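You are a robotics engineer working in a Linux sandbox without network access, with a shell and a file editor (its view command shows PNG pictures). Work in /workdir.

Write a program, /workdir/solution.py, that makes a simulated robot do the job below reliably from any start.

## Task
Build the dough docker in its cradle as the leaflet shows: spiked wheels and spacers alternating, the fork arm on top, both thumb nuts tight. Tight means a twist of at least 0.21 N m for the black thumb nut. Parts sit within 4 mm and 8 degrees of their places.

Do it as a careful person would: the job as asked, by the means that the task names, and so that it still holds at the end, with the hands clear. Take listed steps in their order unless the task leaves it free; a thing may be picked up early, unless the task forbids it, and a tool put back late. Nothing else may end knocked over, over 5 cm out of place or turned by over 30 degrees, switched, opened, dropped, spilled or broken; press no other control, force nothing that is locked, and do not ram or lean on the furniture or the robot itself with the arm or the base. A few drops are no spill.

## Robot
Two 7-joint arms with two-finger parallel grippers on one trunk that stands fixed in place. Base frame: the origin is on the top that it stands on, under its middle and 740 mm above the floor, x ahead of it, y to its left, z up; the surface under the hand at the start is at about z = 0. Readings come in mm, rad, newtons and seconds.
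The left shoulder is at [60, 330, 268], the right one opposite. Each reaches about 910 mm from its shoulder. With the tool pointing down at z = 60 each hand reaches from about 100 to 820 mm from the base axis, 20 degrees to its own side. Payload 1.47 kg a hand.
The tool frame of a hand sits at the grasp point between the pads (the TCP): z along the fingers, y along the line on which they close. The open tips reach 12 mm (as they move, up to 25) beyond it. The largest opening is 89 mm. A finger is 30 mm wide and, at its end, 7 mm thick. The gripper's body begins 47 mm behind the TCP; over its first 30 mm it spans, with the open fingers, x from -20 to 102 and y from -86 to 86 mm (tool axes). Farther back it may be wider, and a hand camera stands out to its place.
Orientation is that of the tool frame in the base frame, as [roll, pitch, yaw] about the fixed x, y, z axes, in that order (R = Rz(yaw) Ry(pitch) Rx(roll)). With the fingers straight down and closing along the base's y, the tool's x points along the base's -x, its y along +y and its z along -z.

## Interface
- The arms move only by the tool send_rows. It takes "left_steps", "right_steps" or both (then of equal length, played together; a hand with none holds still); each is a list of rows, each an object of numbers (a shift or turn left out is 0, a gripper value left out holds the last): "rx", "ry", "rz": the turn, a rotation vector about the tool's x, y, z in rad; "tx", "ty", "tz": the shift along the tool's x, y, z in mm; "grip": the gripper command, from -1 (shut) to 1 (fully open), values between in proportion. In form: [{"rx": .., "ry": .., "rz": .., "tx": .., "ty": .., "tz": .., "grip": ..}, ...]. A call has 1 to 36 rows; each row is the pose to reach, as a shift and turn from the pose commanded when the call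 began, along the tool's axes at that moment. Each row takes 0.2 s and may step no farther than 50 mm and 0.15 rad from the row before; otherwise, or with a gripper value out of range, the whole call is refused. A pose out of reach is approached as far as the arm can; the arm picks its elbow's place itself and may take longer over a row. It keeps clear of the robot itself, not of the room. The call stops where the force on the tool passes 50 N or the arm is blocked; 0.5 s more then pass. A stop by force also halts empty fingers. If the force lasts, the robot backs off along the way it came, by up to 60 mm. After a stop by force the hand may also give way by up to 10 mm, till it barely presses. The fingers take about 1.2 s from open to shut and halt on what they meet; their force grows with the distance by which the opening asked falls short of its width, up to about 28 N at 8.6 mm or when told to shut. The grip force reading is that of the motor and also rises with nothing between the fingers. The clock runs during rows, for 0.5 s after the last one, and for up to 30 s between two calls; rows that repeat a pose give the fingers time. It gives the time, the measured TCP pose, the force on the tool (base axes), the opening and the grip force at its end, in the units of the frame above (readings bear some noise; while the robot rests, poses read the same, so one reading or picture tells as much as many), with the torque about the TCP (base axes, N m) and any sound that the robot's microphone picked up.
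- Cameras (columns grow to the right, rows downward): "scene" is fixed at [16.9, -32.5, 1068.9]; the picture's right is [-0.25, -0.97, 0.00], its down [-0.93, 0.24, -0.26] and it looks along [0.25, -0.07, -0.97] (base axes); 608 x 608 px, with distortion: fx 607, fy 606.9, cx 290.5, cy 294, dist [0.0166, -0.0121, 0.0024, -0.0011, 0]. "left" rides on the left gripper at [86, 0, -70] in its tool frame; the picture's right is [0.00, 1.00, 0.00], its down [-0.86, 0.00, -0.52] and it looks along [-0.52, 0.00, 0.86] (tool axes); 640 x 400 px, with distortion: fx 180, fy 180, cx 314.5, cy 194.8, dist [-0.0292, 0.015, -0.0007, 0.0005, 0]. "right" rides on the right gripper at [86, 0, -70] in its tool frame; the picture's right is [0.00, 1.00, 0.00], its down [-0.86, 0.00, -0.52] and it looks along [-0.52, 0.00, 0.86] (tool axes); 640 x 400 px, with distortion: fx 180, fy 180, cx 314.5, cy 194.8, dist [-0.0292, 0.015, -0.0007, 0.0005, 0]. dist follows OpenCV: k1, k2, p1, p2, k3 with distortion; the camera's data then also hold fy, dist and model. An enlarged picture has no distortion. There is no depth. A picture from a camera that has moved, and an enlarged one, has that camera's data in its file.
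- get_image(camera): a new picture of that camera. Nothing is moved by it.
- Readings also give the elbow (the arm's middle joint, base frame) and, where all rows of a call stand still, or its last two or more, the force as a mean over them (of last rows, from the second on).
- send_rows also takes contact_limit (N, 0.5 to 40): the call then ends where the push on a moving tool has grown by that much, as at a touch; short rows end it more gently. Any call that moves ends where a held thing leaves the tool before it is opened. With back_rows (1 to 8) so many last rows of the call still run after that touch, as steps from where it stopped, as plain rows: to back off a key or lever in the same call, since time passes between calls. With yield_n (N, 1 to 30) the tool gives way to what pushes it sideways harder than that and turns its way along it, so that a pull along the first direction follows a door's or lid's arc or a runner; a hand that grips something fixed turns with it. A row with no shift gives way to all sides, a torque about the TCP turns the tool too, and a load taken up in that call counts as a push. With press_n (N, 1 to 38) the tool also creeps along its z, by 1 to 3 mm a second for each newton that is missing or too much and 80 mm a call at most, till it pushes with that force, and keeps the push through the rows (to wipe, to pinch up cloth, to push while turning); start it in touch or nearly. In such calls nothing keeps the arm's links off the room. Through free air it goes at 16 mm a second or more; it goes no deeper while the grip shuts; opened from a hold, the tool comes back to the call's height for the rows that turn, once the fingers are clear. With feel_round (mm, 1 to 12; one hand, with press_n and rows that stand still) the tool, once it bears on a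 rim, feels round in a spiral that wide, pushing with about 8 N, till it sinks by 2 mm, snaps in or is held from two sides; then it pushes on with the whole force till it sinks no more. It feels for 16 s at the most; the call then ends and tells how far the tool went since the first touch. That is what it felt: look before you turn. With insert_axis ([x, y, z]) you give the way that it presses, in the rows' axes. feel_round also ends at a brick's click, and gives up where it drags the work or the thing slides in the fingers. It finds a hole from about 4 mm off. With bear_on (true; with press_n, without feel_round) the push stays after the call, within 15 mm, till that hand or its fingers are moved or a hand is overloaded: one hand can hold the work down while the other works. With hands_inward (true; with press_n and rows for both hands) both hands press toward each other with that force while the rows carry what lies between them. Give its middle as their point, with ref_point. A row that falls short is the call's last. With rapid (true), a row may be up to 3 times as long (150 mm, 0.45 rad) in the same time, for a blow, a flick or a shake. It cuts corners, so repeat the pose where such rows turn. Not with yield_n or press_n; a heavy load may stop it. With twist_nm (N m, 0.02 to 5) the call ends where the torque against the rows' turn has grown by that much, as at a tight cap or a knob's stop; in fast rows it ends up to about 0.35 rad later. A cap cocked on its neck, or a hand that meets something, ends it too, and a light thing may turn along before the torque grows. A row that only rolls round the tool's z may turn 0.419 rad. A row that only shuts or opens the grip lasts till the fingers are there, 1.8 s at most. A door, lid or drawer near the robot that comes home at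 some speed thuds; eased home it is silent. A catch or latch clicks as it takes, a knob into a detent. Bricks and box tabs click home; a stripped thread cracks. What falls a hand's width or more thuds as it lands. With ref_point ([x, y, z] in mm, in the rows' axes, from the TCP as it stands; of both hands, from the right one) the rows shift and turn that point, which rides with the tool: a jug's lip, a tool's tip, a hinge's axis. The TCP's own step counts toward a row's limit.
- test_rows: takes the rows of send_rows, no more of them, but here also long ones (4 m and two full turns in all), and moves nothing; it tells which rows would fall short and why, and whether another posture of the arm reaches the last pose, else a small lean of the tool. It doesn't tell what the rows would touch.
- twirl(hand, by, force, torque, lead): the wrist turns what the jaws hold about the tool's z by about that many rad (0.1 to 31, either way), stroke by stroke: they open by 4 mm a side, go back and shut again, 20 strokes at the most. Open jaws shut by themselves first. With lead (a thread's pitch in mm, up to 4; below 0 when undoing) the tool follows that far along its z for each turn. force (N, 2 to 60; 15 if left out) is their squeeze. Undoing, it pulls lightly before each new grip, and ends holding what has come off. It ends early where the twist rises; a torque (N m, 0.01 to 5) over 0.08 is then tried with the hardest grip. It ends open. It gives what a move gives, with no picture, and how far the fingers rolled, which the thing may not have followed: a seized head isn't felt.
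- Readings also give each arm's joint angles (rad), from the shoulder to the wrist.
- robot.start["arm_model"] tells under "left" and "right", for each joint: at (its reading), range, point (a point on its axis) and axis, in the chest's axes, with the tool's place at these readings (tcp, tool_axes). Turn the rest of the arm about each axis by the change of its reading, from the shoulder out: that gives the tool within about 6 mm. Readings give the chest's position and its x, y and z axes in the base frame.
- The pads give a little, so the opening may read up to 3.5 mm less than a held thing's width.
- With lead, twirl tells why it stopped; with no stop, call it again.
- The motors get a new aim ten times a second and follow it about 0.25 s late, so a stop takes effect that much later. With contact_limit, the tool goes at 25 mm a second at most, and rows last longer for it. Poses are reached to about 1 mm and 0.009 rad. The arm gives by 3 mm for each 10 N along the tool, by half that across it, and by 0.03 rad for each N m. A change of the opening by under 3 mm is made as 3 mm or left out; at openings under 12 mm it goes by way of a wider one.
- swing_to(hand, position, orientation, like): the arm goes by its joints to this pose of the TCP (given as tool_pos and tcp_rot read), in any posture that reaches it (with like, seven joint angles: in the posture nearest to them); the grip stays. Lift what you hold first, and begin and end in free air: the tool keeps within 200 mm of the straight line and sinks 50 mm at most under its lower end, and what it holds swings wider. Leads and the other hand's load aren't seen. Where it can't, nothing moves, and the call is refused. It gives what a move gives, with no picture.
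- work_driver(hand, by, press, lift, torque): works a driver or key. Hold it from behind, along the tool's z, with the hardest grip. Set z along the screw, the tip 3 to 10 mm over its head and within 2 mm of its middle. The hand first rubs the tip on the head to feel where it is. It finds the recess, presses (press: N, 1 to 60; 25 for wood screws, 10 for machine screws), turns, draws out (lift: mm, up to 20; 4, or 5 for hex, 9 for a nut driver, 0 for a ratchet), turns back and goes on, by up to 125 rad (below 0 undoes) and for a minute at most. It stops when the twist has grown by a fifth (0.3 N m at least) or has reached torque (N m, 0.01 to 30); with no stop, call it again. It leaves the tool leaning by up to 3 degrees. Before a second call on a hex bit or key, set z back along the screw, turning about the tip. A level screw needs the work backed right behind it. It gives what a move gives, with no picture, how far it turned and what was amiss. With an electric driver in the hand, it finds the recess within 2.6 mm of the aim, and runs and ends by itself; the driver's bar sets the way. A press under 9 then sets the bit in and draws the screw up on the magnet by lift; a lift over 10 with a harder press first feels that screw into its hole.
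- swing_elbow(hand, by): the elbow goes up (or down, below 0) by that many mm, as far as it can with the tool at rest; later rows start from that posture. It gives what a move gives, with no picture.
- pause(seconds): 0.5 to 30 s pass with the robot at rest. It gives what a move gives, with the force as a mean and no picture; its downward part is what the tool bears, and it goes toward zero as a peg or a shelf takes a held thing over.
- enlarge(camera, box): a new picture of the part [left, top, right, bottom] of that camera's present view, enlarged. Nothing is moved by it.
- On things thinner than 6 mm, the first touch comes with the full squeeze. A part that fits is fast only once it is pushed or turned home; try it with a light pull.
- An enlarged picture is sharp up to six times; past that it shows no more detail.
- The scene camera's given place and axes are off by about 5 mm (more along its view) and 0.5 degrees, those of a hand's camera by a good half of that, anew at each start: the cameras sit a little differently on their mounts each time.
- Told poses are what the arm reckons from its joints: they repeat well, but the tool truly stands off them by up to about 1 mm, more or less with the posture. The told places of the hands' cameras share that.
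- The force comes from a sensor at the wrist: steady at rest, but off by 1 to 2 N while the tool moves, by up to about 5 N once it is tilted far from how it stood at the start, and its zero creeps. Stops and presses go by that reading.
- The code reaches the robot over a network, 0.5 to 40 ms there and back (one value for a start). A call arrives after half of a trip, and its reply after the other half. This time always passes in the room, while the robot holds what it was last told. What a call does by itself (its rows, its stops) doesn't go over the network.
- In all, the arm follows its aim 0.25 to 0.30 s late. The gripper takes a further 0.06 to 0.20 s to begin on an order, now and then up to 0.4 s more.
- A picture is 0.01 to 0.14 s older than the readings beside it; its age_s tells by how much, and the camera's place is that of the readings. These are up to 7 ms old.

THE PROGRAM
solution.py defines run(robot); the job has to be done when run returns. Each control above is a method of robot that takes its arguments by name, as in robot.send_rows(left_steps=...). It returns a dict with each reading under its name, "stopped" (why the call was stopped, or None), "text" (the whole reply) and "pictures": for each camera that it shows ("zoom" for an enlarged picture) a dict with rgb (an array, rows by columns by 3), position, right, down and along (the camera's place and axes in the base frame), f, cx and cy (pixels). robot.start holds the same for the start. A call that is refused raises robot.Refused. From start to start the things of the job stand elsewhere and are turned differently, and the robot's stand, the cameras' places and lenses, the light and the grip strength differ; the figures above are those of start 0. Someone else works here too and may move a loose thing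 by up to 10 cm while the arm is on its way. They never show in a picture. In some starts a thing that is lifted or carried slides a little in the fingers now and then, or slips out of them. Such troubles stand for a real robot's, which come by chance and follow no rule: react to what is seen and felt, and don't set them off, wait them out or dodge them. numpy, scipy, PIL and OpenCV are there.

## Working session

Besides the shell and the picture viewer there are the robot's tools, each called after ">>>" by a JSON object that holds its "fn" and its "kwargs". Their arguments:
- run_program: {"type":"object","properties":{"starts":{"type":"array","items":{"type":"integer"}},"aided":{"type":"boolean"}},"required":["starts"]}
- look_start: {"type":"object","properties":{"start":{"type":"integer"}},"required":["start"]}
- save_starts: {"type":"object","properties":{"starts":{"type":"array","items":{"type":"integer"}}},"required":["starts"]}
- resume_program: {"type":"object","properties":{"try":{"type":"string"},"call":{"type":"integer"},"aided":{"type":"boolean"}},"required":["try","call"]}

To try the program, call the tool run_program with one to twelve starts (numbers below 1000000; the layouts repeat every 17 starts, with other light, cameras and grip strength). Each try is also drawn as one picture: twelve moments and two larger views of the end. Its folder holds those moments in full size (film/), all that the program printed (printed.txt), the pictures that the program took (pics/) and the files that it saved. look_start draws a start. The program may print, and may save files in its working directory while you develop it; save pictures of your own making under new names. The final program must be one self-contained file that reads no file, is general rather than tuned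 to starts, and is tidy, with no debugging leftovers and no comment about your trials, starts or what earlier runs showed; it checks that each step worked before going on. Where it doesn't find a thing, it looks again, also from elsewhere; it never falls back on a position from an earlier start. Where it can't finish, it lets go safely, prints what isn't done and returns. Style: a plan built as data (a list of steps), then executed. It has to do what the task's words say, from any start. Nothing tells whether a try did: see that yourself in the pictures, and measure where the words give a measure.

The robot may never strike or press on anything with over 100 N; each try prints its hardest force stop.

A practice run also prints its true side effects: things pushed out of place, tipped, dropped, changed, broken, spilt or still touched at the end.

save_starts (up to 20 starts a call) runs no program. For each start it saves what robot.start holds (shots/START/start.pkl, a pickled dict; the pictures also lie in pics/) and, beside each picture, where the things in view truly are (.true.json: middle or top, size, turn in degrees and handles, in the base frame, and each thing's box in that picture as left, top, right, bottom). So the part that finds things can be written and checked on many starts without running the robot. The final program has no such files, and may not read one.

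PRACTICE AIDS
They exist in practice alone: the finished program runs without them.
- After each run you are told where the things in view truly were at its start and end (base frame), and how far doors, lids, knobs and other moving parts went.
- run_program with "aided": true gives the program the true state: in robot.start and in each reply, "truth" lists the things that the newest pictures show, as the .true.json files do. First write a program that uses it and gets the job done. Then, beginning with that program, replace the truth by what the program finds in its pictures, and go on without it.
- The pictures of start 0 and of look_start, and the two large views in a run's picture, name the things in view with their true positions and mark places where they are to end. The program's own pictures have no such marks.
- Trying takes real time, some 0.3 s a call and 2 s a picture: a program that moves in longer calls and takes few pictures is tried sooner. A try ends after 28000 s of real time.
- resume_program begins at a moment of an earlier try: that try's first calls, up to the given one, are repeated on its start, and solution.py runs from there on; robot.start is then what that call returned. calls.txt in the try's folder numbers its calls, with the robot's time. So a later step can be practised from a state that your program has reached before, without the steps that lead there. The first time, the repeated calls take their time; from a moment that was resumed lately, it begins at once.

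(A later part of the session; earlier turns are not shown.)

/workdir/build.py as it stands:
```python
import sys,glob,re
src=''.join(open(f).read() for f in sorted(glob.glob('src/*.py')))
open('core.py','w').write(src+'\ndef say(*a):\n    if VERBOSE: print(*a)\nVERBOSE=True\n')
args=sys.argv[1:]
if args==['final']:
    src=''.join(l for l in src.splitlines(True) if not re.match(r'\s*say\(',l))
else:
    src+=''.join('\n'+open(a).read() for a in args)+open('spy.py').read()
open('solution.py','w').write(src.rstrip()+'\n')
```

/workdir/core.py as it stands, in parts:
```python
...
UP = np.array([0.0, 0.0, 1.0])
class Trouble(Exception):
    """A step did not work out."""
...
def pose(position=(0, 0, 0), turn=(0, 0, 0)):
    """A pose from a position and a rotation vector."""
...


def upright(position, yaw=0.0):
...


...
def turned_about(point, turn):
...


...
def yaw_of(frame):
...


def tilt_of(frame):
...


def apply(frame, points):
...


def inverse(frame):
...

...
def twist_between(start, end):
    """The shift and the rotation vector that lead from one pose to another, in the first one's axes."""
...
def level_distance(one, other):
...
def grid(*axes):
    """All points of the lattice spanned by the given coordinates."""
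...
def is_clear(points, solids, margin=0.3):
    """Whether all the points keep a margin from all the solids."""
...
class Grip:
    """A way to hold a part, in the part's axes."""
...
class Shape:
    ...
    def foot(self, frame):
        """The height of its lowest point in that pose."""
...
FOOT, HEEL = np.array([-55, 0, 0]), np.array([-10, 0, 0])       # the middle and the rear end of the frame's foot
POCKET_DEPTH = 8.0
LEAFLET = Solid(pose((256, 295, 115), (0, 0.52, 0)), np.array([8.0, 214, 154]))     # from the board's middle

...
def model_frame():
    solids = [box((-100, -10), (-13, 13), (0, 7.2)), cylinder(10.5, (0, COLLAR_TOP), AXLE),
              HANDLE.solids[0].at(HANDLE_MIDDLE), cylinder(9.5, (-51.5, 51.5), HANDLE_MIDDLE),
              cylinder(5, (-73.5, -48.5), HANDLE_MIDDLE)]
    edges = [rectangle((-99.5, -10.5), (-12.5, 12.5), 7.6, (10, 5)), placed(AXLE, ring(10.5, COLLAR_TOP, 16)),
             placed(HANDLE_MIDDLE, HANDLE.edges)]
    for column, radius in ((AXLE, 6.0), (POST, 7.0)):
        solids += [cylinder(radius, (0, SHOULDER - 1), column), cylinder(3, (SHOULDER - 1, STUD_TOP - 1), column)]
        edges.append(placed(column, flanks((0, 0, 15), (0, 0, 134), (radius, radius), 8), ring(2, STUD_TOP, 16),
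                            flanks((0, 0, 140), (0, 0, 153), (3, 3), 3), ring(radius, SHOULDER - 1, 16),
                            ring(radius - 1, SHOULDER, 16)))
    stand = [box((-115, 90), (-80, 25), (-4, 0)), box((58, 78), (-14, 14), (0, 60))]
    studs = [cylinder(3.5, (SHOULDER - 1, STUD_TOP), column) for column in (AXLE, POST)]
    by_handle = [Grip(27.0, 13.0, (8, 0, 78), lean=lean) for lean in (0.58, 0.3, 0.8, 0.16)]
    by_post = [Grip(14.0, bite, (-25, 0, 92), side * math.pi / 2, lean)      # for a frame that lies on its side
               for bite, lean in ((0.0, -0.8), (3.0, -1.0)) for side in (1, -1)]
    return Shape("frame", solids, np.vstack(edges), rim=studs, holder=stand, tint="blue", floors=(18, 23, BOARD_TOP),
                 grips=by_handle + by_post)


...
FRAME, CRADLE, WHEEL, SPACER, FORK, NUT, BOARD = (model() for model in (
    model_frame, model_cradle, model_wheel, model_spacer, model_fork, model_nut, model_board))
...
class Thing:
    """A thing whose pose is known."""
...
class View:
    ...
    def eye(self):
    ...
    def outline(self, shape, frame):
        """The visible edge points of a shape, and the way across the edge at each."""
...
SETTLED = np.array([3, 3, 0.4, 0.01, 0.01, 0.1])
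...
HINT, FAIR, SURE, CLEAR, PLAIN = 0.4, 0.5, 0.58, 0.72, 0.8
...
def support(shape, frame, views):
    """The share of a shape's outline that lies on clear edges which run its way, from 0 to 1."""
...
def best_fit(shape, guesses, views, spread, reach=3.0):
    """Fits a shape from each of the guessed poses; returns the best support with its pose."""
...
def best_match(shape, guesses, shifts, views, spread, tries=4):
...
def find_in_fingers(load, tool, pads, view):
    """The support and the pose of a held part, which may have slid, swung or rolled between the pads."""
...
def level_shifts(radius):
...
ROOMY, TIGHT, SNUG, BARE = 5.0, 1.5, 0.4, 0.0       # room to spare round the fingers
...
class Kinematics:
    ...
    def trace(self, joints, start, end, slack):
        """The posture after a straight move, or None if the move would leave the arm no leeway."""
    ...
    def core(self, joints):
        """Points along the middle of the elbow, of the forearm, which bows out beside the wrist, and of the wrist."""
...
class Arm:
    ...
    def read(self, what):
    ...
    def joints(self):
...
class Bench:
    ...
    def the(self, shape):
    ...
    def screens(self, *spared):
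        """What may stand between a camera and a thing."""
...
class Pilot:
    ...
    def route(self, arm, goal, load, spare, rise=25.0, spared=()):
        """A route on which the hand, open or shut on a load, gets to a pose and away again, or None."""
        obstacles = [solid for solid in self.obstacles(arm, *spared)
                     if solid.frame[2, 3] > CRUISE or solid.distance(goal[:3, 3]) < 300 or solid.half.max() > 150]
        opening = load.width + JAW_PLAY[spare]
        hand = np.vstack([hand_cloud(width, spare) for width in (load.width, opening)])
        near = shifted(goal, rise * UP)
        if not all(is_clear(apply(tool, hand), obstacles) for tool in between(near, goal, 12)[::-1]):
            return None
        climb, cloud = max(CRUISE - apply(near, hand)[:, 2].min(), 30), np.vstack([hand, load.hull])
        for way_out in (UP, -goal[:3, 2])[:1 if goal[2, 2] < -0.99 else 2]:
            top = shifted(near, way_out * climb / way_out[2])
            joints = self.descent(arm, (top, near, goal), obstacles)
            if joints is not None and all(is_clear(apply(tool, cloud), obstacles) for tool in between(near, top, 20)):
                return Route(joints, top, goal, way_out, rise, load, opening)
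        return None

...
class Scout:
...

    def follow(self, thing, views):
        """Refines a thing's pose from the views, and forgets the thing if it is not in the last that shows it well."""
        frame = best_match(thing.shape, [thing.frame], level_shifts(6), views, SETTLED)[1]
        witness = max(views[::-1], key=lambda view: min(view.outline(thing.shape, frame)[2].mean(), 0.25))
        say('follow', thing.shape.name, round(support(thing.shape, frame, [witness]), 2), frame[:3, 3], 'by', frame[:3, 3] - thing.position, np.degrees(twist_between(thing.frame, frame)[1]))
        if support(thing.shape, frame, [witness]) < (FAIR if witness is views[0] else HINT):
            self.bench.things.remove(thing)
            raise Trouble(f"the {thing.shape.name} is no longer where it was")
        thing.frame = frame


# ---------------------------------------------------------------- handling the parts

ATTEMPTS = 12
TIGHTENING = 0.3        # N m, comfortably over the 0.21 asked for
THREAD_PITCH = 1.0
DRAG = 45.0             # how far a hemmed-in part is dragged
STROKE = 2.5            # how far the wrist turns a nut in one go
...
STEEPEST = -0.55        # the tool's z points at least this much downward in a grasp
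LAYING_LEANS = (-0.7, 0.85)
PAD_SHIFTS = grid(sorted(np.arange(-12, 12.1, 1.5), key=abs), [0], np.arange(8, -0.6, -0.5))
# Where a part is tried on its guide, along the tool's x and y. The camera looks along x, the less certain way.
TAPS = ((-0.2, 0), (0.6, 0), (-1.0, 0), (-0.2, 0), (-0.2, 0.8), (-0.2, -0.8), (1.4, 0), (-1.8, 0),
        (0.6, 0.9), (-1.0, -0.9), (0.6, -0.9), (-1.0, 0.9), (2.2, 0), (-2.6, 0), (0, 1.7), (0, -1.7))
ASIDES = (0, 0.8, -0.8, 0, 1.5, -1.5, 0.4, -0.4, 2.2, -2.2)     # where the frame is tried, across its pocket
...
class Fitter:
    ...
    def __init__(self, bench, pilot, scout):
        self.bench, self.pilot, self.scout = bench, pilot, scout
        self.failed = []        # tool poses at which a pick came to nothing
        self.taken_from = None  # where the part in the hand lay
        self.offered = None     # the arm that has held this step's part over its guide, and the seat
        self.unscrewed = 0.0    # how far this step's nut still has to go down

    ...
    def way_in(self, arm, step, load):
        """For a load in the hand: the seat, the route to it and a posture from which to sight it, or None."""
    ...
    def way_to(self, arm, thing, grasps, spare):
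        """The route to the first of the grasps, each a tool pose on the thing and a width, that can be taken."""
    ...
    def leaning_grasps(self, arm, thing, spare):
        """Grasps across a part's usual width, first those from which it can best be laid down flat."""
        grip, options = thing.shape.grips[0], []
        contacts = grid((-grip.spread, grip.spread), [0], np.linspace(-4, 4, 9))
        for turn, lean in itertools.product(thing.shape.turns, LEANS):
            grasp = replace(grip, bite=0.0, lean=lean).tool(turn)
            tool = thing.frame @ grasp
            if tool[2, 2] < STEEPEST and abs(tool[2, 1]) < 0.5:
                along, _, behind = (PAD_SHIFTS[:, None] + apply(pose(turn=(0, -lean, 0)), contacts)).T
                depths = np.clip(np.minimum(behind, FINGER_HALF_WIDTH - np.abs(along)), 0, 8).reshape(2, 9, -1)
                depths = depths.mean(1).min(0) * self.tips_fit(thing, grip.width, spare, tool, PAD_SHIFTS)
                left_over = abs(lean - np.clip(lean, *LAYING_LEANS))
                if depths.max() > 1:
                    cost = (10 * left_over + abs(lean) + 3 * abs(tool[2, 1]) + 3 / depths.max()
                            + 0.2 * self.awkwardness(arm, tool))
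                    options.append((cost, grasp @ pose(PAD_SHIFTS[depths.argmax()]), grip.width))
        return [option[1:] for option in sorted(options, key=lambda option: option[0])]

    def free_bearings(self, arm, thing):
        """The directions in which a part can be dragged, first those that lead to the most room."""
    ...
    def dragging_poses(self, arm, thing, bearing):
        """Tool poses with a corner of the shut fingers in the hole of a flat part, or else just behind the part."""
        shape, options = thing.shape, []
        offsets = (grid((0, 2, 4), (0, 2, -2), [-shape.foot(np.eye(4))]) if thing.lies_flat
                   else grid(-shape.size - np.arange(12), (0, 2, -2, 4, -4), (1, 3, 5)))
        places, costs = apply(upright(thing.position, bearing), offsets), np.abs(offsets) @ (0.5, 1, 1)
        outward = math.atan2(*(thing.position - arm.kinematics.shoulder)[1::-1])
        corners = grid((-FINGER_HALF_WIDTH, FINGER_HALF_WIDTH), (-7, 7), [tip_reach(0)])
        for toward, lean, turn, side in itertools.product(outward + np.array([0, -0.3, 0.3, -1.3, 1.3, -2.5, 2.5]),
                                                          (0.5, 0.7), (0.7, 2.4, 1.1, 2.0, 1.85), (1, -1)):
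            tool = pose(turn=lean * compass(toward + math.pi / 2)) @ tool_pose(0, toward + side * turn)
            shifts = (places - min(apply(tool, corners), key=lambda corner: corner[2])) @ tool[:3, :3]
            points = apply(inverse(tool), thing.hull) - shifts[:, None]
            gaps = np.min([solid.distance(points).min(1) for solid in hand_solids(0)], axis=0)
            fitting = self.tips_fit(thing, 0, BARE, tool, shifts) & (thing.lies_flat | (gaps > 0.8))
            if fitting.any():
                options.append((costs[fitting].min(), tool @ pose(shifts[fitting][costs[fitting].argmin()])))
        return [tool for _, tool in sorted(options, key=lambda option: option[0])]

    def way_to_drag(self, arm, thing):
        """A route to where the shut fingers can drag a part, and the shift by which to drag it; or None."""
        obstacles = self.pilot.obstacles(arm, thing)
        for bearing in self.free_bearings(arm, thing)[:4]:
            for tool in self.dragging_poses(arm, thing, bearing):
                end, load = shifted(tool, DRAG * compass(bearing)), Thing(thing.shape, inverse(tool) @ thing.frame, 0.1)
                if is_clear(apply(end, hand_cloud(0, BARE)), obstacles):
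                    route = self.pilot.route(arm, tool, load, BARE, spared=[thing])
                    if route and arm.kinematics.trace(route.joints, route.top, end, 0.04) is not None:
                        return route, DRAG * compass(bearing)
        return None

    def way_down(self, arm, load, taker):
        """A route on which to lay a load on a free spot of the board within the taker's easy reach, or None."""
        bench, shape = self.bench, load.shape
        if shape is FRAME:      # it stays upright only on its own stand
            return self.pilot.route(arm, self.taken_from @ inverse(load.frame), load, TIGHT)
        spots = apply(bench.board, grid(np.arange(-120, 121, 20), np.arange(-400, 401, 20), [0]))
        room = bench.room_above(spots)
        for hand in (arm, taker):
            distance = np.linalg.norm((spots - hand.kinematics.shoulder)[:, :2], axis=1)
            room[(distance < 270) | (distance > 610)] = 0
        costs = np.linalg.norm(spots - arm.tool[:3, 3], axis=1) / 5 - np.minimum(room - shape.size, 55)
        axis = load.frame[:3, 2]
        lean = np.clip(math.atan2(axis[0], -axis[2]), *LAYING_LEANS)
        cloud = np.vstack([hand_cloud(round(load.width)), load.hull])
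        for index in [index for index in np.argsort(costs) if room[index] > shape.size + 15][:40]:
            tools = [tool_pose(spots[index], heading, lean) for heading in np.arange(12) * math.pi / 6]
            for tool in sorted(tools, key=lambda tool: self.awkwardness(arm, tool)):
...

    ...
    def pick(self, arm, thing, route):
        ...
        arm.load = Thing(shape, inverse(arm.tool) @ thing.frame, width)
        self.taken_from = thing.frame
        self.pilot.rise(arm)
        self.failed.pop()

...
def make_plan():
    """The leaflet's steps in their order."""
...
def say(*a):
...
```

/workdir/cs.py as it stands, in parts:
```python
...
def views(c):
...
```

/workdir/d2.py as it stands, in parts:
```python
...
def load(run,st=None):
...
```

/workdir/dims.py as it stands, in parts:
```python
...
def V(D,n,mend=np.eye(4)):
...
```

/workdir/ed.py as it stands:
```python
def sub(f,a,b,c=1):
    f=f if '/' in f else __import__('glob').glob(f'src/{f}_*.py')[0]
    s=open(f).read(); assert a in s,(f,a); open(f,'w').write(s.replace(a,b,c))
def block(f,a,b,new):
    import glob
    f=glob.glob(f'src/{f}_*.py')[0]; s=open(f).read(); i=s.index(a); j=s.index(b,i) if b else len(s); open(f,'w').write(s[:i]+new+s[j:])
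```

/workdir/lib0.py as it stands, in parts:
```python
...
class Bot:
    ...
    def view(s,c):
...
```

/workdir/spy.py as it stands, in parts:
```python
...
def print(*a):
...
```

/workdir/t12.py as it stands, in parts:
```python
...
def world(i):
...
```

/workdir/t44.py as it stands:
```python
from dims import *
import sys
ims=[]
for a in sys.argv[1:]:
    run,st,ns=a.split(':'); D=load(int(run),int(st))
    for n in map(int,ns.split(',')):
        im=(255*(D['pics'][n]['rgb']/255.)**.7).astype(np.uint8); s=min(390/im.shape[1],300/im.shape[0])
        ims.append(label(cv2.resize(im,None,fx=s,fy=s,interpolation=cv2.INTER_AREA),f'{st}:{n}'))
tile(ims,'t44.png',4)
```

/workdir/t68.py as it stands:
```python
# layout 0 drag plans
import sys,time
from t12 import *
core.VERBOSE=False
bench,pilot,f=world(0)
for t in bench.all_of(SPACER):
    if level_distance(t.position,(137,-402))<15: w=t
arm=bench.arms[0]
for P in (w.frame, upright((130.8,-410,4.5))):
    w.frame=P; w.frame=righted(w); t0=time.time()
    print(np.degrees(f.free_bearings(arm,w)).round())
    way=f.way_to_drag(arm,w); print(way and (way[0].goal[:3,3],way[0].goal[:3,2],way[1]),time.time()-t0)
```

View /workdir/t44.png

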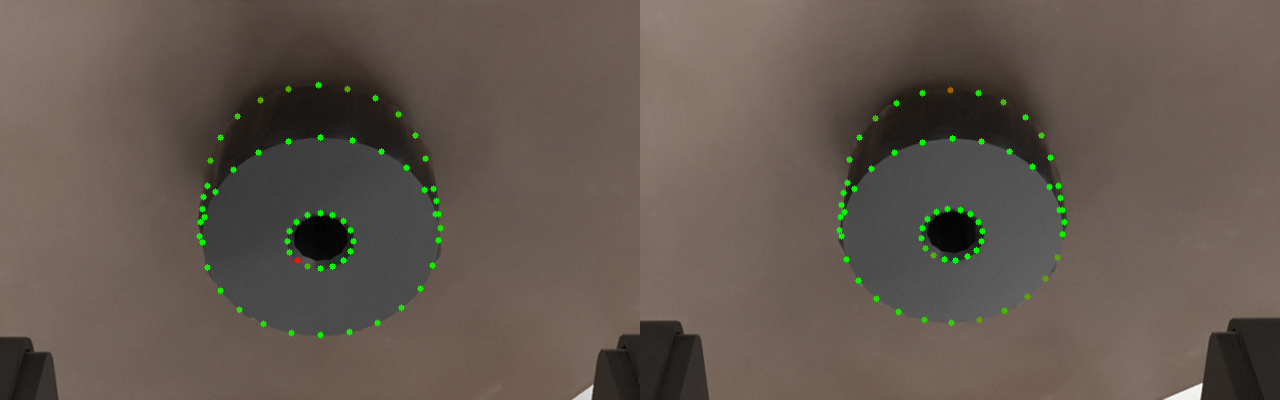

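```bash
cd /workdir && cat > e_tmp.py <<'EOF'
from ed import *
block('h','    def follow(self, thing, views):',None,'''    def follow(self, thing, views):
        """Refines a thing's pose from the views, or else from the last that shows it well. Forgets the thing
        if it is not in that one."""
        shape = thing.shape
        frame = best_match(shape, [thing.frame], level_shifts(6), views, SETTLED)[1]
        witness = max(views[::-1], key=lambda view: min(view.outline(shape, frame)[2].mean(), 0.25))
        say('follow', shape.name, round(support(shape, frame, [witness]), 2), frame[:3, 3], 'by', frame[:3, 3] - thing.position, np.degrees(twist_between(thing.frame, frame)[1]))
        if support(shape, frame, [witness]) < (FAIR if witness is views[0] else HINT):
            score, frame = best_fit(shape, [frame], [witness], SETTLED)
            say('alone', round(score, 2), frame[:3, 3])
            if score < SURE:
                self.bench.things.remove(thing)
                raise Trouble(f"the {shape.name} is no longer where it was")
        thing.frame = frame


''')
sub('i','''        """Tool poses with a corner of the shut fingers in the hole of a flat part, or else just behind the part."""
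        shape, options = thing.shape, []
        offsets = (grid((0, 2, 4), (0, 2, -2), [-shape.foot(np.eye(4))]) if thing.lies_flat
                   else grid(-shape.size - np.arange(12), (0, 2, -2, 4, -4), (1, 3, 5)))
        places, costs = apply(upright(thing.position, bearing), offsets), np.abs(offsets) @ (0.5, 1, 1)
''','''        """Tool poses with a corner of the shut fingers in the hole of a flat ring, or else just behind the part."""
        shape, track, options = thing.shape, upright(thing.position, bearing), []
        hooked, rear = thing.lies_flat and shape is not FORK, apply(inverse(track), thing.hull)[:, 0].min()
        offsets = (grid((0, 2, 4), (0, 2, -2), [-shape.foot(np.eye(4))]) if hooked
                   else grid(rear - np.arange(15), (0, 2, -2, 4, -4), (1, 3, 5)))
        places, costs = apply(track, offsets), np.abs(offsets) @ (0.5, 1, 1)
''')
sub('i','(thing.lies_flat | (gaps > 0.8))','(hooked | (gaps > 0.8))')
sub('i','''        for bearing in self.free_bearings(arm, thing)[:4]:
            for tool in self.dragging_poses(arm, thing, bearing):
''','''        options = ((bearing, self.dragging_poses(arm, thing, bearing)) for bearing in self.free_bearings(arm, thing))
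        for bearing, tools in itertools.islice((option for option in options if option[1]), 4):
            for tool in tools:
''')
EOF
python3 e_tmp.py; python3 build.py; export OMP_NUM_THREADS=1; python3 t68.py; grep -h "^PICK.*frame" runs/03[345]*/trace.txt | cut -c1-150 | grep " 14.0$" | head; grep "EXAMINE frame\|PICK\|>>" runs/044_start158/trace.txt | head -12 | cut -c1-150; cat drop.py e9.py
```

```text
[270. 255. 240. 225. 210.]
(array([ 151.86, -383.29,   38.56]), array([-0.47,  0.44, -0.76]), array([ -0., -45.,   0.])) 44.91078472137451
[270. 255. 240. 225. 210. 195.]
(array([ 126.93, -421.  ,   35.97]), array([-0.43,  0.48, -0.76]), array([ -0., -45.,   0.])) 3.4718024730682373
PICK left frame [ 203.99 -100.81   34.29] heading 94 tilt 48 [66.   25.   89.06] 14.0
EXAMINE frame 0.65 [ 420.85 -464.95   17.81] yaw -90.1 tilt 0.4
PICK right frame [ 420.85 -464.95   18.  ] heading -90 tilt 33 [-36.05   0.    81.44] 27.0
>> Trouble with the frame in the cradle: the frame slipped out of the fingers.
EXAMINE frame 0.64 [ 296.63 -101.55   43.82] yaw 101.4 tilt 99.9
>> Trouble with the frame in the cradle: neither hand can get hold of the frame.
EXAMINE frame 0.59 [ 296.42 -101.41   45.9 ] yaw 101.3 tilt 100.5
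>> Trouble with the frame in the cradle: neither hand can get hold of the frame.
EXAMINE frame 0.45 [191.93 -20.87  99.57] yaw -78.6 tilt 169.7
EXAMINE frame 0.63 [ 295.83 -100.61   43.19] yaw 101.5 tilt 100.1
EXAMINE frame 0.41 [295.61 -99.88  42.29] yaw 101.4 tilt 99.4
EXAMINE frame 0.62 [ 296.16 -100.65   42.  ] yaw 101.5 tilt 99.3
>> Trouble with the frame in the cradle: neither hand can get hold of the frame.

# ======== dev fixture: lets go of the load in mid-carry
_DROP = dict(left=0, rng=None)
_travel, _insert, _accomplish = Pilot.travel, Fitter.insert, Fitter.accomplish
def _dropping_travel(self, arm, joints, target, way_out=UP):
    if not (arm.load and _DROP.pop('now', 0)):
        return _travel(self, arm, joints, target, way_out)
    rng = _DROP['rng']; u = float(np.clip(rng.uniform(-0.15, 1.15), 0, 1)); self.park(self.other(arm))
    with contextlib.suppress(NoWay):
        if u > 0.02: self.swing(arm, arm.joints + u * (joints - arm.joints))
    way = arm.kinematics.forward(arm.joints + 0.02 * (joints - arm.joints))[0][:3, 3] - arm.tool[:3, 3]
    way = unit(way * (1, 1, 0) + 1e-6) if u < 1 else compass(heading_of(arm.tool) + math.pi)
    speed = rng.uniform(3, 28)
    if not arm.can_reach(shifted(arm.aim, way * speed * 4)): speed = 0
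    step = (way * speed) @ arm.aim[:3, :3]; shape = arm.load.shape; arm.load = None
    say('DROP', shape.name, 'u %.2f speed %.0f' % (u, speed * 5), arm.tool[:3, 3])
    arm.send([dict(tx=step[0] * k, ty=step[1] * k, tz=step[2] * k, **({'grip': 1.0} if k > 1 else {})) for k in (1, 2, 3, 4)], None)
    arm.send([{'grip': -1.0}], None)
    raise Trouble(f"the {shape.name} slipped out of the fingers (dev)")
def _dropping_insert(self, arm, step):
    if _DROP['left'] > 0:
        _DROP['left'] -= 1; _DROP['now'] = 1
    try: return _insert(self, arm, step)
    finally: _DROP.pop('now', 0)
def _dropping_accomplish(self, step):
    if _DROP['rng'] is None:
        _DROP['rng'] = np.random.default_rng(int(self.bench.arms[0].lens['rgb'].astype(np.int64).sum()) + SEED)
    _DROP['left'] = DROPS.get(step.shape.name, 0)
    return _accomplish(self, step)
Pilot.travel, Fitter.insert, Fitter.accomplish = _dropping_travel, _dropping_insert, _dropping_accomplish

# ======== dev fixture: lets go of the load in mid-carry
_DROP = dict(left=0, rng=None)
_travel, _insert, _accomplish = Pilot.travel, Fitter.insert, Fitter.accomplish
def _dropping_travel(self, arm, joints, target, way_out=UP):
    if not (arm.load and _DROP.pop('now', 0)):
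        return _travel(self, arm, joints, target, way_out)
    rng = _DROP['rng']; u = float(np.clip(rng.uniform(-0.15, 1.15), 0, 1)); self.park(self.other(arm))
    with contextlib.suppress(NoWay):
        if u > 0.02: self.swing(arm, arm.joints + u * (joints - arm.joints))
    way = arm.kinematics.forward(arm.joints + 0.02 * (joints - arm.joints))[0][:3, 3] - arm.tool[:3, 3]
    way = unit(way * (1, 1, 0) + 1e-6) if u < 1 else compass(heading_of(arm.tool) + math.pi)
    speed = rng.uniform(3, 28)
    if not arm.can_reach(shifted(arm.aim, way * speed * 4)): speed = 0
    step = (way * speed) @ arm.aim[:3, :3]; shape = arm.load.shape; arm.load = None
    say('DROP', shape.name, 'u %.2f speed %.0f' % (u, speed * 5), arm.tool[:3, 3])
    arm.send([dict(tx=step[0] * k, ty=step[1] * k, tz=step[2] * k, **({'grip': 1.0} if k > 1 else {})) for k in (1, 2, 3, 4)], None)
    arm.send([{'grip': -1.0}], None)
    raise Trouble(f"the {shape.name} slipped out of the fingers (dev)")
def _dropping_insert(self, arm, step):
    if _DROP['left'] > 0:
        _DROP['left'] -= 1; _DROP['now'] = 1
    try: return _insert(self, arm, step)
    finally: _DROP.pop('now', 0)
def _dropping_accomplish(self, step):
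    if _DROP['rng'] is None:
        _DROP['rng'] = np.random.default_rng(int(self.bench.arms[0].lens['rgb'].astype(np.int64).sum()) + SEED)
    _DROP['left'] = DROPS.get(step.shape.name, 0)
    return _accomplish(self, step)
Pilot.travel, Fitter.insert, Fitter.accomplish = _dropping_travel, _dropping_insert, _dropping_accomplish
SEED = 0; DROPS = {'frame': 1}; ATTEMPTS = 4
_plan = make_plan
def make_plan(): return _plan()[:1]
```

```bash
cd /workdir && grep -n -A16 "slipped out" runs/044_start158/trace.txt | cut -c1-150; grep "EXAMINE frame\|PICK.*frame\|>>\|CHECK frame" runs/044_start164/trace.txt | cut -c1-150; for f in runs/034*; do echo $f; grep "EXAMINE frame" $f/trace.txt | sed -n 2p; done
```

```text
160:>> Trouble with the frame in the cradle: the frame slipped out of the fingers.
161-#129 342s swing r  [176.4, -99.6, 289.6] F [0.1, -0.2, 0.5] M [0.02, 0.03, -0.01] w 38.8 0.0
162-#130 enlarge right 
163-hints frame True []
164-hints frame False [(np.float64(0.06), [168.0, -126.0, 88.0]), (np.float64(0.06), [168.0, -126.0, 88.0])]
165-#131 359s swing r  [166.5, -200.6, 255.1] F [-0.1, -0.2, 0.2] M [0.02, -0.01, -0.01] w 38.8 0.0
166-#132 enlarge right 
167-#133 363s swing r  [216.5, -198.2, 255.0] F [-0.7, 0.2, -0.1] M [-0.03, -0.09, -0.01] w 38.8 0.1
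168-#134 enlarge right 
169-EXAMINE frame 0.64 [ 296.63 -101.55   43.82] yaw 101.4 tilt 99.9
170->> Trouble with the frame in the cradle: neither hand can get hold of the frame.
171-#135 376s swing r  [228.4, -177.3, 289.9] F [-0.3, 0.2, 0.0] M [-0.03, -0.03, -0.01] w 38.8 0.1
172-#136 enlarge right 
173-hints frame True []
174-hints frame False [(np.float64(0.17), [296.0, -101.0, 40.0]), (np.float64(0.17), [296.0, -100.0, 40.0])]
175-#137 387s swing r  [200.0, -198.3, 254.7] F [-0.3, 0.2, 0.3] M [-0.03, -0.04, 0.0] w 38.8 0.0
176-#138 enlarge right 
EXAMINE frame 0.58 [ 419.63 -365.27   18.66] yaw -90.1 tilt 0.3
PICK right frame [ 419.63 -365.27   18.  ] heading -90 tilt 33 [-36.05   0.    81.44] 27.0
>> Trouble with the frame in the cradle: the frame slipped out of the fingers.
EXAMINE frame 0.29 [479.   -54.81  29.27] yaw 44.7 tilt 88.7
EXAMINE frame 0.26 [477.91 -53.84  35.21] yaw 44.2 tilt 95.0
EXAMINE frame 0.62 [478.1  -54.14  35.65] yaw 44.2 tilt 95.3
EXAMINE frame 0.39 [478.61 -53.24  36.95] yaw 44.5 tilt 95.7
EXAMINE frame 0.41 [478.09 -53.62  34.48] yaw 44.5 tilt 94.7
PICK right frame [478.1  -54.14  35.65] heading 134 tilt 49 [ 66.   -25.    89.06] 14.0
>> Trouble with the frame in the cradle: the cradle is no longer where it was.
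>> Trouble with the frame in the cradle: the frame slipped out of the fingers.
EXAMINE frame 0.76 [315.87  27.03   8.19] yaw 14.4 tilt 29.6
PICK left frame [315.87  27.03   8.19] heading 14 tilt 39 [-4.53  0.   90.09] 27.0
CHECK frame in the cradle 0.76 [-0.09 -0.46  0.1 ] [-0.15  0.06  0.02]
>> The dough docker is built.
runs/034_start12
EXAMINE frame 0.61 [ 251.99 -313.7    35.52] yaw -116.7 tilt 94.2
runs/034_start13
EXAMINE frame 0.67 [ 191.95 -154.79   30.98] yaw 113.3 tilt 77.1
runs/034_start14
EXAMINE frame 0.36 [ 416.18 -341.69   17.2 ] yaw -90.9 tilt 0.2
runs/034_start2
EXAMINE frame 0.88 [ 378.3  -252.55    8.65] yaw -97.7 tilt 29.7
runs/034_start3
EXAMINE frame 0.34 [ 392.59 -314.42   40.61] yaw 85.0 tilt 93.9
runs/034_start31
EXAMINE frame 0.25 [104.99 -40.5  -47.94] yaw 4.0 tilt 5.3
runs/034_start4
EXAMINE frame 0.58 [ 419.93 -176.36   27.87] yaw -59.5 tilt 96.5
runs/034_start5
EXAMINE frame 0.76 [ 421.86 -456.29   17.39] yaw -87.8 tilt 0.2
runs/034_start8
EXAMINE frame 0.36 [ 350.64 -228.68   17.36] yaw -89.7 tilt 33.9
runs/034_start9
EXAMINE frame 0.55 [382.02  53.21  33.52] yaw -61.9 tilt 94.8
```

```bash
cd /workdir && awk '/PICK right frame \[478/{f=1} f' runs/044_start164/trace.txt | grep -v "^hints" | cut -c1-210 | head -90 | awk 'NR<=34 || NR>66'
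```

```text
PICK right frame [478.1  -54.14  35.65] heading 134 tilt 49 [ 66.   -25.    89.06] 14.0
#212 572s swing l  [224.3, 469.0, 389.0] F [-0.6, -0.3, -0.1] M [0.05, -0.09, 0.01] w 88.8 0.1
#213 576s swing r  [383.3, 8.0, 257.0] F [-0.3, -0.2, 1.9] M [0.18, 0.11, 0.05] w 38.7 0.1
#214 576s send_ r  [383.3, 8.3, 257.4] F [-0.4, 0.1, 2.0] M [0.15, 0.11, 0.02] w 26.1 0.1
#215 enlarge right 
follow frame 0.57 [479.99 -55.15  37.6 ] by [ 1.89 -1.01  1.96] [ 0.07 -0.48  1.06]
#216 584s send_ r {'contact_limit': 7.0} [385.0, 6.1, 92.1] F [-0.2, 0.0, 1.9] M [0.16, 0.11, 0.04] w 26.1 0.0
#217 enlarge right 
follow frame 0.55 [479.44 -55.06  36.21] by [-0.55  0.1  -1.4 ] [-0.02  0.22 -1.09]
#218 586s send_ r {'contact_limit': 7.0} [384.7, 6.3, 70.0] F [-0.3, 0.2, 1.8] M [0.14, 0.09, 0.02] w 26.1 0.1
#219 588s send_ r {'contact_limit': 5.0} [384.5, 6.5, 45.1] F [0.0, 0.1, 1.6] M [0.12, 0.11, 0.0] w 26.1 0.1
#220 590s send_ r  [384.5, 6.5, 45.1] F [-0.2, 0.1, 1.7] M [0.11, 0.09, 0.01] w 14.1 21.2
#221 591s send_ r {'contact_limit': 7.0} [384.1, 6.2, 69.0] F [0.2, 0.1, -1.3] M [0.15, 0.14, 0.07] w 13.5 20.6
#222 593s send_ r  [384.5, 5.7, 256.2] F [-0.1, 0.1, -2.3] M [0.2, 0.3, -0.01] w 14.1 20.8
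#223 596s swing r  [212.4, -104.9, 305.3] F [-0.1, -0.7, -4.6] M [0.04, 0.01, -0.01] w 14.1 21.2
#224 597s swing r  [273.0, -37.8, 263.4] F [-0.3, 0.2, -5.4] M [-0.02, 0.06, -0.04] w 13.5 21.0
#225 enlarge right 
follow cradle 0.0 [289.74 -95.13  22.07] by [-6. -6.  0.] [-0. -0. -0.]
>> Trouble with the frame in the cradle: the cradle is no longer where it was.
#226 600s swing r  [224.3, -469.0, 389.3] F [-0.2, -0.2, -4.3] M [-0.03, 0.03, 0.0] w 14.1 21.0
#227 603s swing l  [221.3, 59.3, 289.5] F [-0.6, -0.3, 0.0] M [0.04, -0.09, 0.0] w 88.8 0.0
#228 enlarge left 
#229 609s swing l  [338.4, -98.3, 254.9] F [-0.5, 0.0, -0.2] M [-0.01, -0.08, 0.01] w 88.8 0.1
#230 enlarge left 
#231 613s swing l  [281.1, -24.1, 255.3] F [-0.5, -0.4, -0.1] M [0.05, -0.07, 0.01] w 88.8 0.0
#232 enlarge left 
EXAMINE cradle 0.94 [295.6  -88.46  22.74] yaw 8.7 tilt 0.1
#233 617s swing l  [224.2, 468.9, 388.6] F [-0.3, -0.4, -0.1] M [0.06, -0.05, 0.0] w 88.8 0.0
#234 620s swing r  [273.7, -36.8, 265.0] F [-0.1, -0.2, -1.3] M [0.17, 0.01, -0.02] w 0.0 17.0 heard: thud stopped (right hand): the held thing left the tool; the commanded pose is now the measured one
#235 621s send_ r  [273.7, -36.8, 265.0] F [-0.2, -0.3, -1.1] M [0.15, -0.01, -0.03] w 26.1 0.1
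>> Trouble with the frame in the cradle: the frame slipped out of the fingers.
#236 623s swing r  [278.1, -147.0, 290.2] F [-0.3, -0.3, -0.3] M [0.05, -0.06, -0.01] w 26.1 0.1
#237 enlarge right 
#238 635s swing r  [217.4, -443.8, 290.5] F [-0.3, -0.4, -0.2] M [0.07, -0.04, -0.01] w 26.1 0.0
#267 701s send_ l {'contact_limit': 7.0} [367.1, 40.4, 106.2] F [-0.7, -0.6, -4.5] M [0.08, -0.15, -0.03] w 26.7 21.2
#268 703s send_ l  [366.8, 41.3, 257.4] F [-0.5, -0.6, -4.5] M [0.09, -0.12, -0.04] w 26.7 20.3
#269 704s swing l  [424.6, -23.6, 255.2] F [-0.8, -0.5, -4.0] M [0.07, -0.17, 0.0] w 26.7 21.2
#270 enlarge left 
follow cradle 0.94 [294.71 -88.63  22.84] by [-0.89 -0.18  0.1 ] [-0.04  0.31 -0.03]
#271 706s send_ l  [359.7, -78.9, 255.5] F [-0.7, -0.2, -4.3] M [0.03, -0.14, 0.0] w 26.7 20.8
#272 enlarge left 
follow cradle 0.94 [294.7  -88.51  23.07] by [-0.01  0.13  0.23] [0.12 0.07 0.03]
held 0.75 [-3.61  0.02 90.8 ] by [1.   0.22 0.56] [0.73 0.17 0.36]
#273 712s send_ l {'contact_limit': 7.0} [360.5, -80.3, 135.9] F [-0.7, -0.4, -4.1] M [0.05, -0.16, 0.0] w 26.7 20.8
#274 enlarge left 
follow cradle 0.93 [294.89 -88.32  23.12] by [0.18 0.19 0.04] [-0.12 -0.06 -0.12]
held 0.78 [-3.85 -0.46 89.17] by [-0.24 -0.49 -1.63] [-0.02  0.07  0.  ]
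#275 713s send_ l {'contact_limit': 7.0} [358.3, -79.9, 133.0] F [-0.7, -0.2, -4.2] M [0.03, -0.15, 0.01] w 26.7 21.0
#276 714s send_ l {'contact_limit': 7.0} [358.2, -78.8, 128.0] F [-0.6, -0.4, -4.2] M [0.06, -0.14, 0.01] w 26.7 21.6
slack [-0.42  0.38  0.24]
#277 716s send_ l {'contact_limit': 4.0} [358.3, -80.1, 120.9] F [-0.6, -0.3, -2.3] M [0.07, -0.11, 0.0] w 26.7 21.4 stopped in row 7 (left hand): the force on the tool changed by as much as was asked; the comm
foot [-42.22  -0.46   4.28  47.68  -0.46   8.49] 0
#278 717s send_ l {'contact_limit': 4.0} [355.1, -79.5, 120.6] F [1.5, 0.6, -3.8] M [0.06, -0.26, 0.0] w 26.7 20.5
foot [-44.83   0.61   3.44  45.05   0.62   8.11] 0
#279 718s send_ l {'contact_limit': 4.0} [355.3, -80.0, 117.8] F [1.3, 0.3, -3.3] M [0.09, -0.22, -0.01] w 26.7 21.2 stopped in row 5 (left hand): the force on the tool changed by as much as was asked; the comm
foot [-44.88  -0.13   0.85  45.01  -0.09   5.33] 0
#280 720s send_ l {'contact_limit': 4.0} [358.1, -79.2, 116.5] F [-0.6, -0.5, -4.2] M [0.04, -0.14, 0.0] w 26.7 21.2
foot [-46.65   1.16   5.08  43.35   1.07   4.97] 0
```

```bash
cd /workdir && grep -n "enlarge" runs/044_start164/trace.txt | awk -F'#' '{print $2}' | awk '$1>139 && $1<226' | tr '\n' ' '; awk '/frame slipped out/{f=1} /PICK right frame \[478/{f=0} f' runs/044_start164/trace.txt | grep "EXAMINE\|^hints" | cut -c1-200 | head -20; python3 t44.py 44:164:215,217,225,228 44:158:130,132,134,138
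```

```text
141 enlarge right  143 enlarge right  145 enlarge right  147 enlarge right  149 enlarge right  151 enlarge right  153 enlarge right  155 enlarge right  157 enlarge right  160 enlarge left  162 enlarge left  164 enlarge left  166 enlarge left  169 enlarge right  172 enlarge right  174 enlarge right  176 enlarge right  178 enlarge right  180 enlarge right  182 enlarge right  184 enlarge right  186 enlarge right  188 enlarge right  190 enlarge right  192 enlarge right  195 enlarge left  197 enlarge left  199 enlarge left  201 enlarge left  203 enlarge left  205 enlarge left  207 enlarge left  209 enlarge left  211 enlarge left  215 enlarge right  217 enlarge right  225 enlarge right  hints frame True []
hints frame False [(np.float64(0.03), [453.0, 49.0, -69.0]), (np.float64(0.02), [455.0, 51.0, -68.0])]
EXAMINE frame 0.29 [479.   -54.81  29.27] yaw 44.7 tilt 88.7
hints frame True []
hints frame False [(np.float64(0.02), [495.0, 73.0, -33.0]), (np.float64(0.02), [495.0, 73.0, -33.0])]
EXAMINE frame 0.26 [477.91 -53.84  35.21] yaw 44.2 tilt 95.0
hints frame True []
hints frame False [(np.float64(0.05), [484.0, -50.0, 46.0]), (np.float64(0.05), [484.0, -50.0, 45.0]), (np.float64(0.02), [489.0, 82.0, -32.0]), (np.float64(0.02), [489.0, 82.0, -32.0]), (np.float64(0
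EXAMINE frame 0.62 [478.1  -54.14  35.65] yaw 44.2 tilt 95.3
EXAMINE frame 0.39 [478.61 -53.24  36.95] yaw 44.5 tilt 95.7
EXAMINE frame 0.41 [478.09 -53.62  34.48] yaw 44.5 tilt 94.7
hints frame True []
hints frame False []
hints frame True []
hints frame False [(np.float64(0.06), [371.0, -19.0, 108.0]), (np.float64(0.06), [371.0, -19.0, 108.0])]
EXAMINE frame 0.76 [315.87  27.03   8.19] yaw 14.4 tilt 29.6
EXAMINE spacer 0.89 [ 303.66 -208.32   19.92] yaw -0.0 tilt 0.5
EXAMINE spacer 0.89 [ 303.57 -208.88   19.43] yaw 60.0 tilt 0.4
EXAMINE spacer 0.87 [ 303.66 -468.48   19.14] yaw 15.0 tilt 0.7
EXAMINE thumb nut 0.84 [184.89  11.85  22.2 ] yaw -0.1 tilt 0.8
```

View /workdir/t44.png

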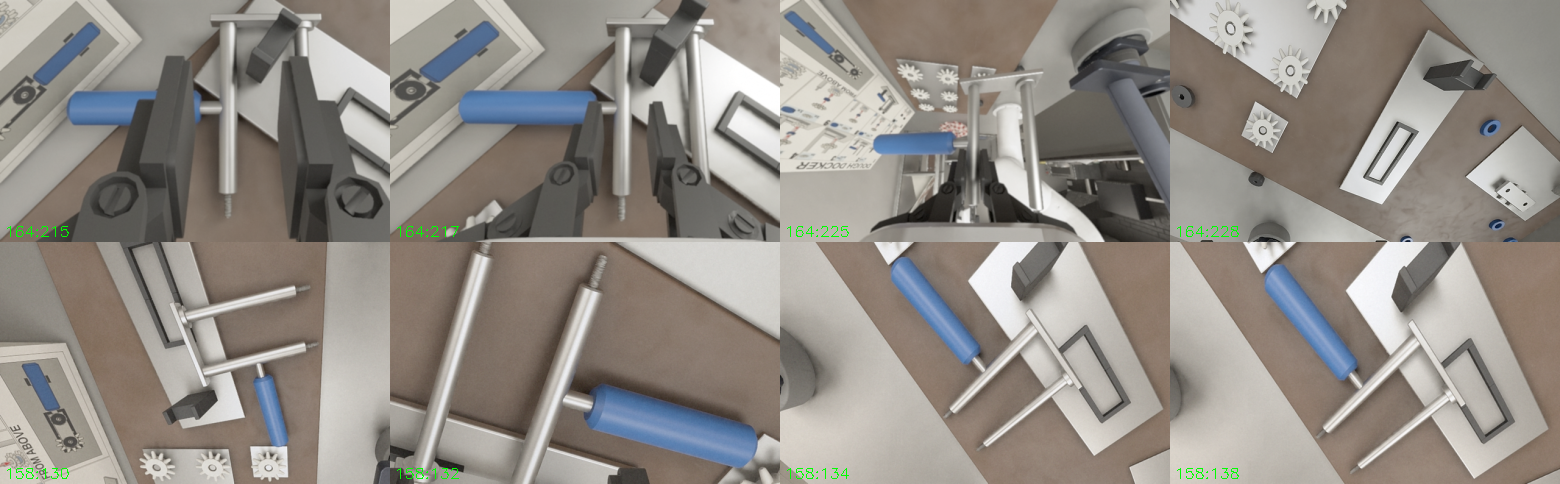

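```bash
cd /workdir && cat > t70.py <<'EOF'
from dims import *
import re
def mends(run,st):
    tr=open(f'runs/{run:03d}_start{st}/trace.txt').read(); out={}
    for m in re.findall(r'CALIBRATE.*',tr):
        v=[float(x) for x in re.findall(r'-?\d+\.?\d*(?:e-?\d+)?',m)]; out[m.split()[1]]=pose(v[6:9],np.radians(v[9:12]))
    return out
if __name__=='__main__':
    D=load(44,164); M=mends(44,164)
    v=V(D,225,M['right'])
    g=[g for g in FRAME.grips if g.width==14]
    for grip in g:
        L=Thing(FRAME,inverse(grip.tool()),14)
        if np.abs(L.frame[:3,3]-(66,-25,89.06)).max()<1: break
    sc,fr=find_in_fingers(L,v.tool,20*UP,v)
    print(sc,twist_between(v.tool@L.frame,fr)*((1,),(57.3,)), math.degrees(tilt_of(fr)))
    for n in (219,220,221,222,223,224,226):
        c=[c for c in D['calls'] if c['n']==n][0]['state']; print(n,c['right_tcp_rot'],c['right_joint angles'])
EOF
python3 t70.py; cat src/b_shapes.py | sed -n 1,100p | grep -A8 "^def is_clear\|def distance\|def skin"
```

```text
0.5270858464993345 [[  0.28 -10.97   1.35]
 [ -6.74  -0.84   2.23]] 6.8814703363257514
219 [3.091, -0.864, -0.756] [1.141, 0.553, -0.005, 1.981, -0.855, 1.194, 2.492]
220 [3.091, -0.864, -0.756] [1.141, 0.553, -0.005, 1.981, -0.855, 1.194, 2.492]
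221 [3.088, -0.862, -0.754] [1.141, 0.497, -0.002, 1.991, -0.841, 1.225, 2.456]
222 [3.084, -0.859, -0.752] [1.145, 0.19, 0.028, 1.873, -0.766, 1.543, 2.166]
223 [2.929, 0.031, -0.965] [0.716, -0.548, 0.136, 2.292, 0.147, 1.599, 1.775]
224 [3.136, 0.796, -1.425] [0.358, -0.679, 0.187, 2.705, 1.037, 1.052, 1.417]
226 [-3.138, 0.0, -0.696] [-0.714, -0.848, 0.003, 2.246, 0.007, 1.744, -0.014]
    def distance(self, points):
        """The points' distances from the surface, below 0 inside."""
        local = np.abs(self.local(points))
        if self.round:
            local = np.stack([np.hypot(local[..., 0], local[..., 1]), local[..., 2]], -1)
        over = local - self.half[-local.shape[-1]:]
        return np.linalg.norm(np.maximum(over, 0), axis=-1) + np.minimum(over.max(-1), 0)

    def hides(self, eye, points, swell):
--
    def skin(self, spacing):
        """Points spread over the surface."""
        counts = np.ceil(2 * self.half / spacing).astype(int) + 1
        points = grid(*(np.linspace(-1, 1, count) for count in counts))
        points = points[np.abs(points).max(1) == 1]
        if self.round:
            points[:, :2] /= np.maximum(np.linalg.norm(points[:, :2], axis=1, keepdims=True), 1)
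        return apply(self.frame, points * self.half)

--
def is_clear(points, solids, margin=0.3):
    """Whether all the points keep a margin from all the solids."""
    few = points[::max(len(points) // 400, 1)]
    middle = few.mean(0)
    radius = np.linalg.norm(few - middle, axis=1).max()
    return not any(solid.distance(middle) < radius + margin + 30 and solid.distance(few).min() < margin + 30
                   and solid.distance(points).min() < margin for solid in solids)
```

```bash
cd /workdir && cat > e_tmp.py <<'EOF'
from ed import *
sub('c','''    by_handle = [Grip(27.0, 13.0, (8, 0, 78), lean=lean) for lean in (0.58, 0.3, 0.8, 0.16)]
    by_post = [Grip(14.0, bite, (-25, 0, 92), side * math.pi / 2, lean)      # for a frame that lies on its side
               for bite, lean in ((0.0, -0.8), (3.0, -1.0)) for side in (1, -1)]
''','')
sub('c','''                 grips=by_handle + by_post)''','''                 grips=[Grip(27.0, 13.0, (8, 0, 78), lean=lean) for lean in (0.58, 0.3, 0.8, 0.16)])''')
sub('c','''POCKET_DEPTH = 8.0
''','''TIPPED = turned_about(HEEL, (0, 0.518, 0))      # how the frame stands by itself, on its heel and its handle's end
POCKET_DEPTH = 8.0
''')
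sub('i','''LAYING_LEANS = (-0.7, 0.85)
''','''LAYING_LEANS = (-0.7, 0.85)
BY_POST = [Grip(14.0, bite, (-25, 0, 98), side * math.pi / 2, sign * lean)      # to pick a fallen frame up
           for lean, bite in ((0.3, 3), (0.8, 0), (1.0, 3), (1.2, 6), (1.2, 3), (1.45, 7), (1.45, 4))
           for sign in (1, -1) for side in (1, -1)]
''')
sub('i','''        self.taken_from = None  # where the part in the hand lay
''','')
sub('i','''        self.taken_from = thing.frame
''','')
sub('i','''        grip, options = thing.shape.grips[0], []
''','''        if thing.shape is FRAME:
            return [(grip.tool(), grip.width) for grip in BY_POST]
        grip, options = thing.shape.grips[0], []
''')
sub('i','''    def way_down(self, arm, load, taker):
        """A route on which to lay a load on a free spot of the board within the taker's easy reach, or None."""
        bench, shape = self.bench, load.shape
        if shape is FRAME:      # it stays upright only on its own stand
            return self.pilot.route(arm, self.taken_from @ inverse(load.frame), load, TIGHT)
''','''    def way_to_stand(self, arm, load, taker, grip):
        """A route on which to stand the frame on a free spot from which the taker can take it in a grip, or None."""
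        bench, crowd = self.bench, self.bench.holders + self.bench.screens()
        stances = [bench.board @ upright((x, y, 0), yaw) @ pose((-50, 0, 0)) @ TIPPED for x, y, yaw in grid(
            np.arange(-90, 91, 30), np.arange(-360, 361, 40), np.arange(12) * math.pi / 6)]

        def cost(stance):
            wrist = apply(stance @ inverse(load.frame), (0, 0, -247))
            return (abs(level_distance(wrist, arm.kinematics.shoulder) - 380)
                    + abs(level_distance(stance[:3, 3], taker.kinematics.shoulder) - 450))

        for stance in sorted(stances, key=cost):
            standing = Thing(FRAME, stance)
            if is_clear(standing.hull, crowd, 15):
                route = self.pilot.route(arm, stance @ inverse(load.frame), load, TIGHT)
                if route and self.way_to(taker, standing, [(grip.tool(), grip.width)], TIGHT):
                    return route
        return None

    def way_down(self, arm, load, taker):
        """A route on which to lay a load on a free spot of the board within the taker's easy reach, or None."""
        bench, shape = self.bench, load.shape
''')
sub('g','''        for way_out in (UP, -goal[:3, 2])[:1 if goal[2, 2] < -0.99 else 2]:''','''        for way_out in (UP, -goal[:3, 2])[:2 if -0.99 < goal[2, 2] < -0.5 else 1]:''')
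EOF
python3 e_tmp.py; python3 build.py; cat > t71.py <<'EOF'
# can the frame be stood up from each post grip?
import sys,time
from t12 import *
core.VERBOSE=False
for i in map(int,sys.argv[1:]):
    bench,pilot,f=world(i); step=make_plan()[0]
    bench.things.remove(bench.the(FRAME))
    takers=[(a,g) for g in FRAME.grips for a in bench.arms if f.way_in(a,step,Thing(FRAME,inverse(g.tool()),g.width))]
    print(i,[(a.name[0],g.lean) for a,g in takers])
    for arm in bench.arms:
        for g in BY_POST[4:12]+BY_POST[20:24]:
            t0=time.time(); L=Thing(FRAME,inverse(g.tool()),14)
            r=f.way_to_stand(arm,L,*takers[0])
            P=r and r.goal@L.frame
            print('  ',arm.name[0],round(g.heading,1),g.lean,r and (P[:3,3].round().tolist(),round(math.degrees(yaw_of(P))),r.joints.round(1).tolist()),'%.0fs'%(time.time()-t0),flush=True)
EOF
export OMP_NUM_THREADS=1; timeout 500 python3 t71.py 5 > o1.txt & timeout 500 python3 t71.py 11 > o2.txt; wait; cat o1.txt o2.txt
```

```text
5 [('r', 0.58), ('l', 0.58), ('r', 0.3), ('l', 0.3), ('r', 0.8), ('l', 0.8), ('r', 0.16), ('l', 0.16)]
   r 1.6 0.8 None 14s
   r -1.6 0.8 None 12s
   r 1.6 -0.8 None 10s
   r -1.6 -0.8 None 11s
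   r 1.6 1.0 None 13s
   r -1.6 1.0 None 8s
   r 1.6 -1.0 None 6s
   r -1.6 -1.0 None 6s
   r 1.6 1.45 None 7s
   r -1.6 1.45 None 6s
   r 1.6 -1.45 None 4s
   r -1.6 -1.45 None 4s
   l 1.6 0.8 None 5s
   l -1.6 0.8 None 6s
   l 1.6 -0.8 None 6s
   l -1.6 -0.8 None 5s
   l 1.6 1.0 None 6s
   l -1.6 1.0 None 7s
   l 1.6 -1.0 None 8s
   l -1.6 -1.0 None 7s
   l 1.6 1.45 None 8s
   l -1.6 1.45 None 8s
   l 1.6 -1.45 None 7s
   l -1.6 -1.45 None 7s
11 [('r', 0.58), ('l', 0.58), ('r', 0.3), ('l', 0.3), ('r', 0.8), ('l', 0.8), ('r', 0.16), ('l', 0.16)]
   r 1.6 0.8 None 17s
   r -1.6 0.8 None 11s
   r 1.6 -0.8 None 9s
   r -1.6 -0.8 None 10s
   r 1.6 1.0 None 10s
   r -1.6 1.0 None 9s
   r 1.6 -1.0 None 9s
   r -1.6 -1.0 None 10s
   r 1.6 1.45 None 10s
   r -1.6 1.45 None 12s
   r 1.6 -1.45 None 7s
   r -1.6 -1.45 None 7s
   l 1.6 0.8 None 16s
   l -1.6 0.8 None 16s
   l 1.6 -0.8 None 16s
   l -1.6 -0.8 None 13s
   l 1.6 1.0 None 13s
   l -1.6 1.0 None 12s
   l 1.6 -1.0 None 13s
   l -1.6 -1.0 None 13s
   l 1.6 1.45 None 12s
   l -1.6 1.45 None 15s
   l 1.6 -1.45 None 6s
   l -1.6 -1.45 None 7s
```

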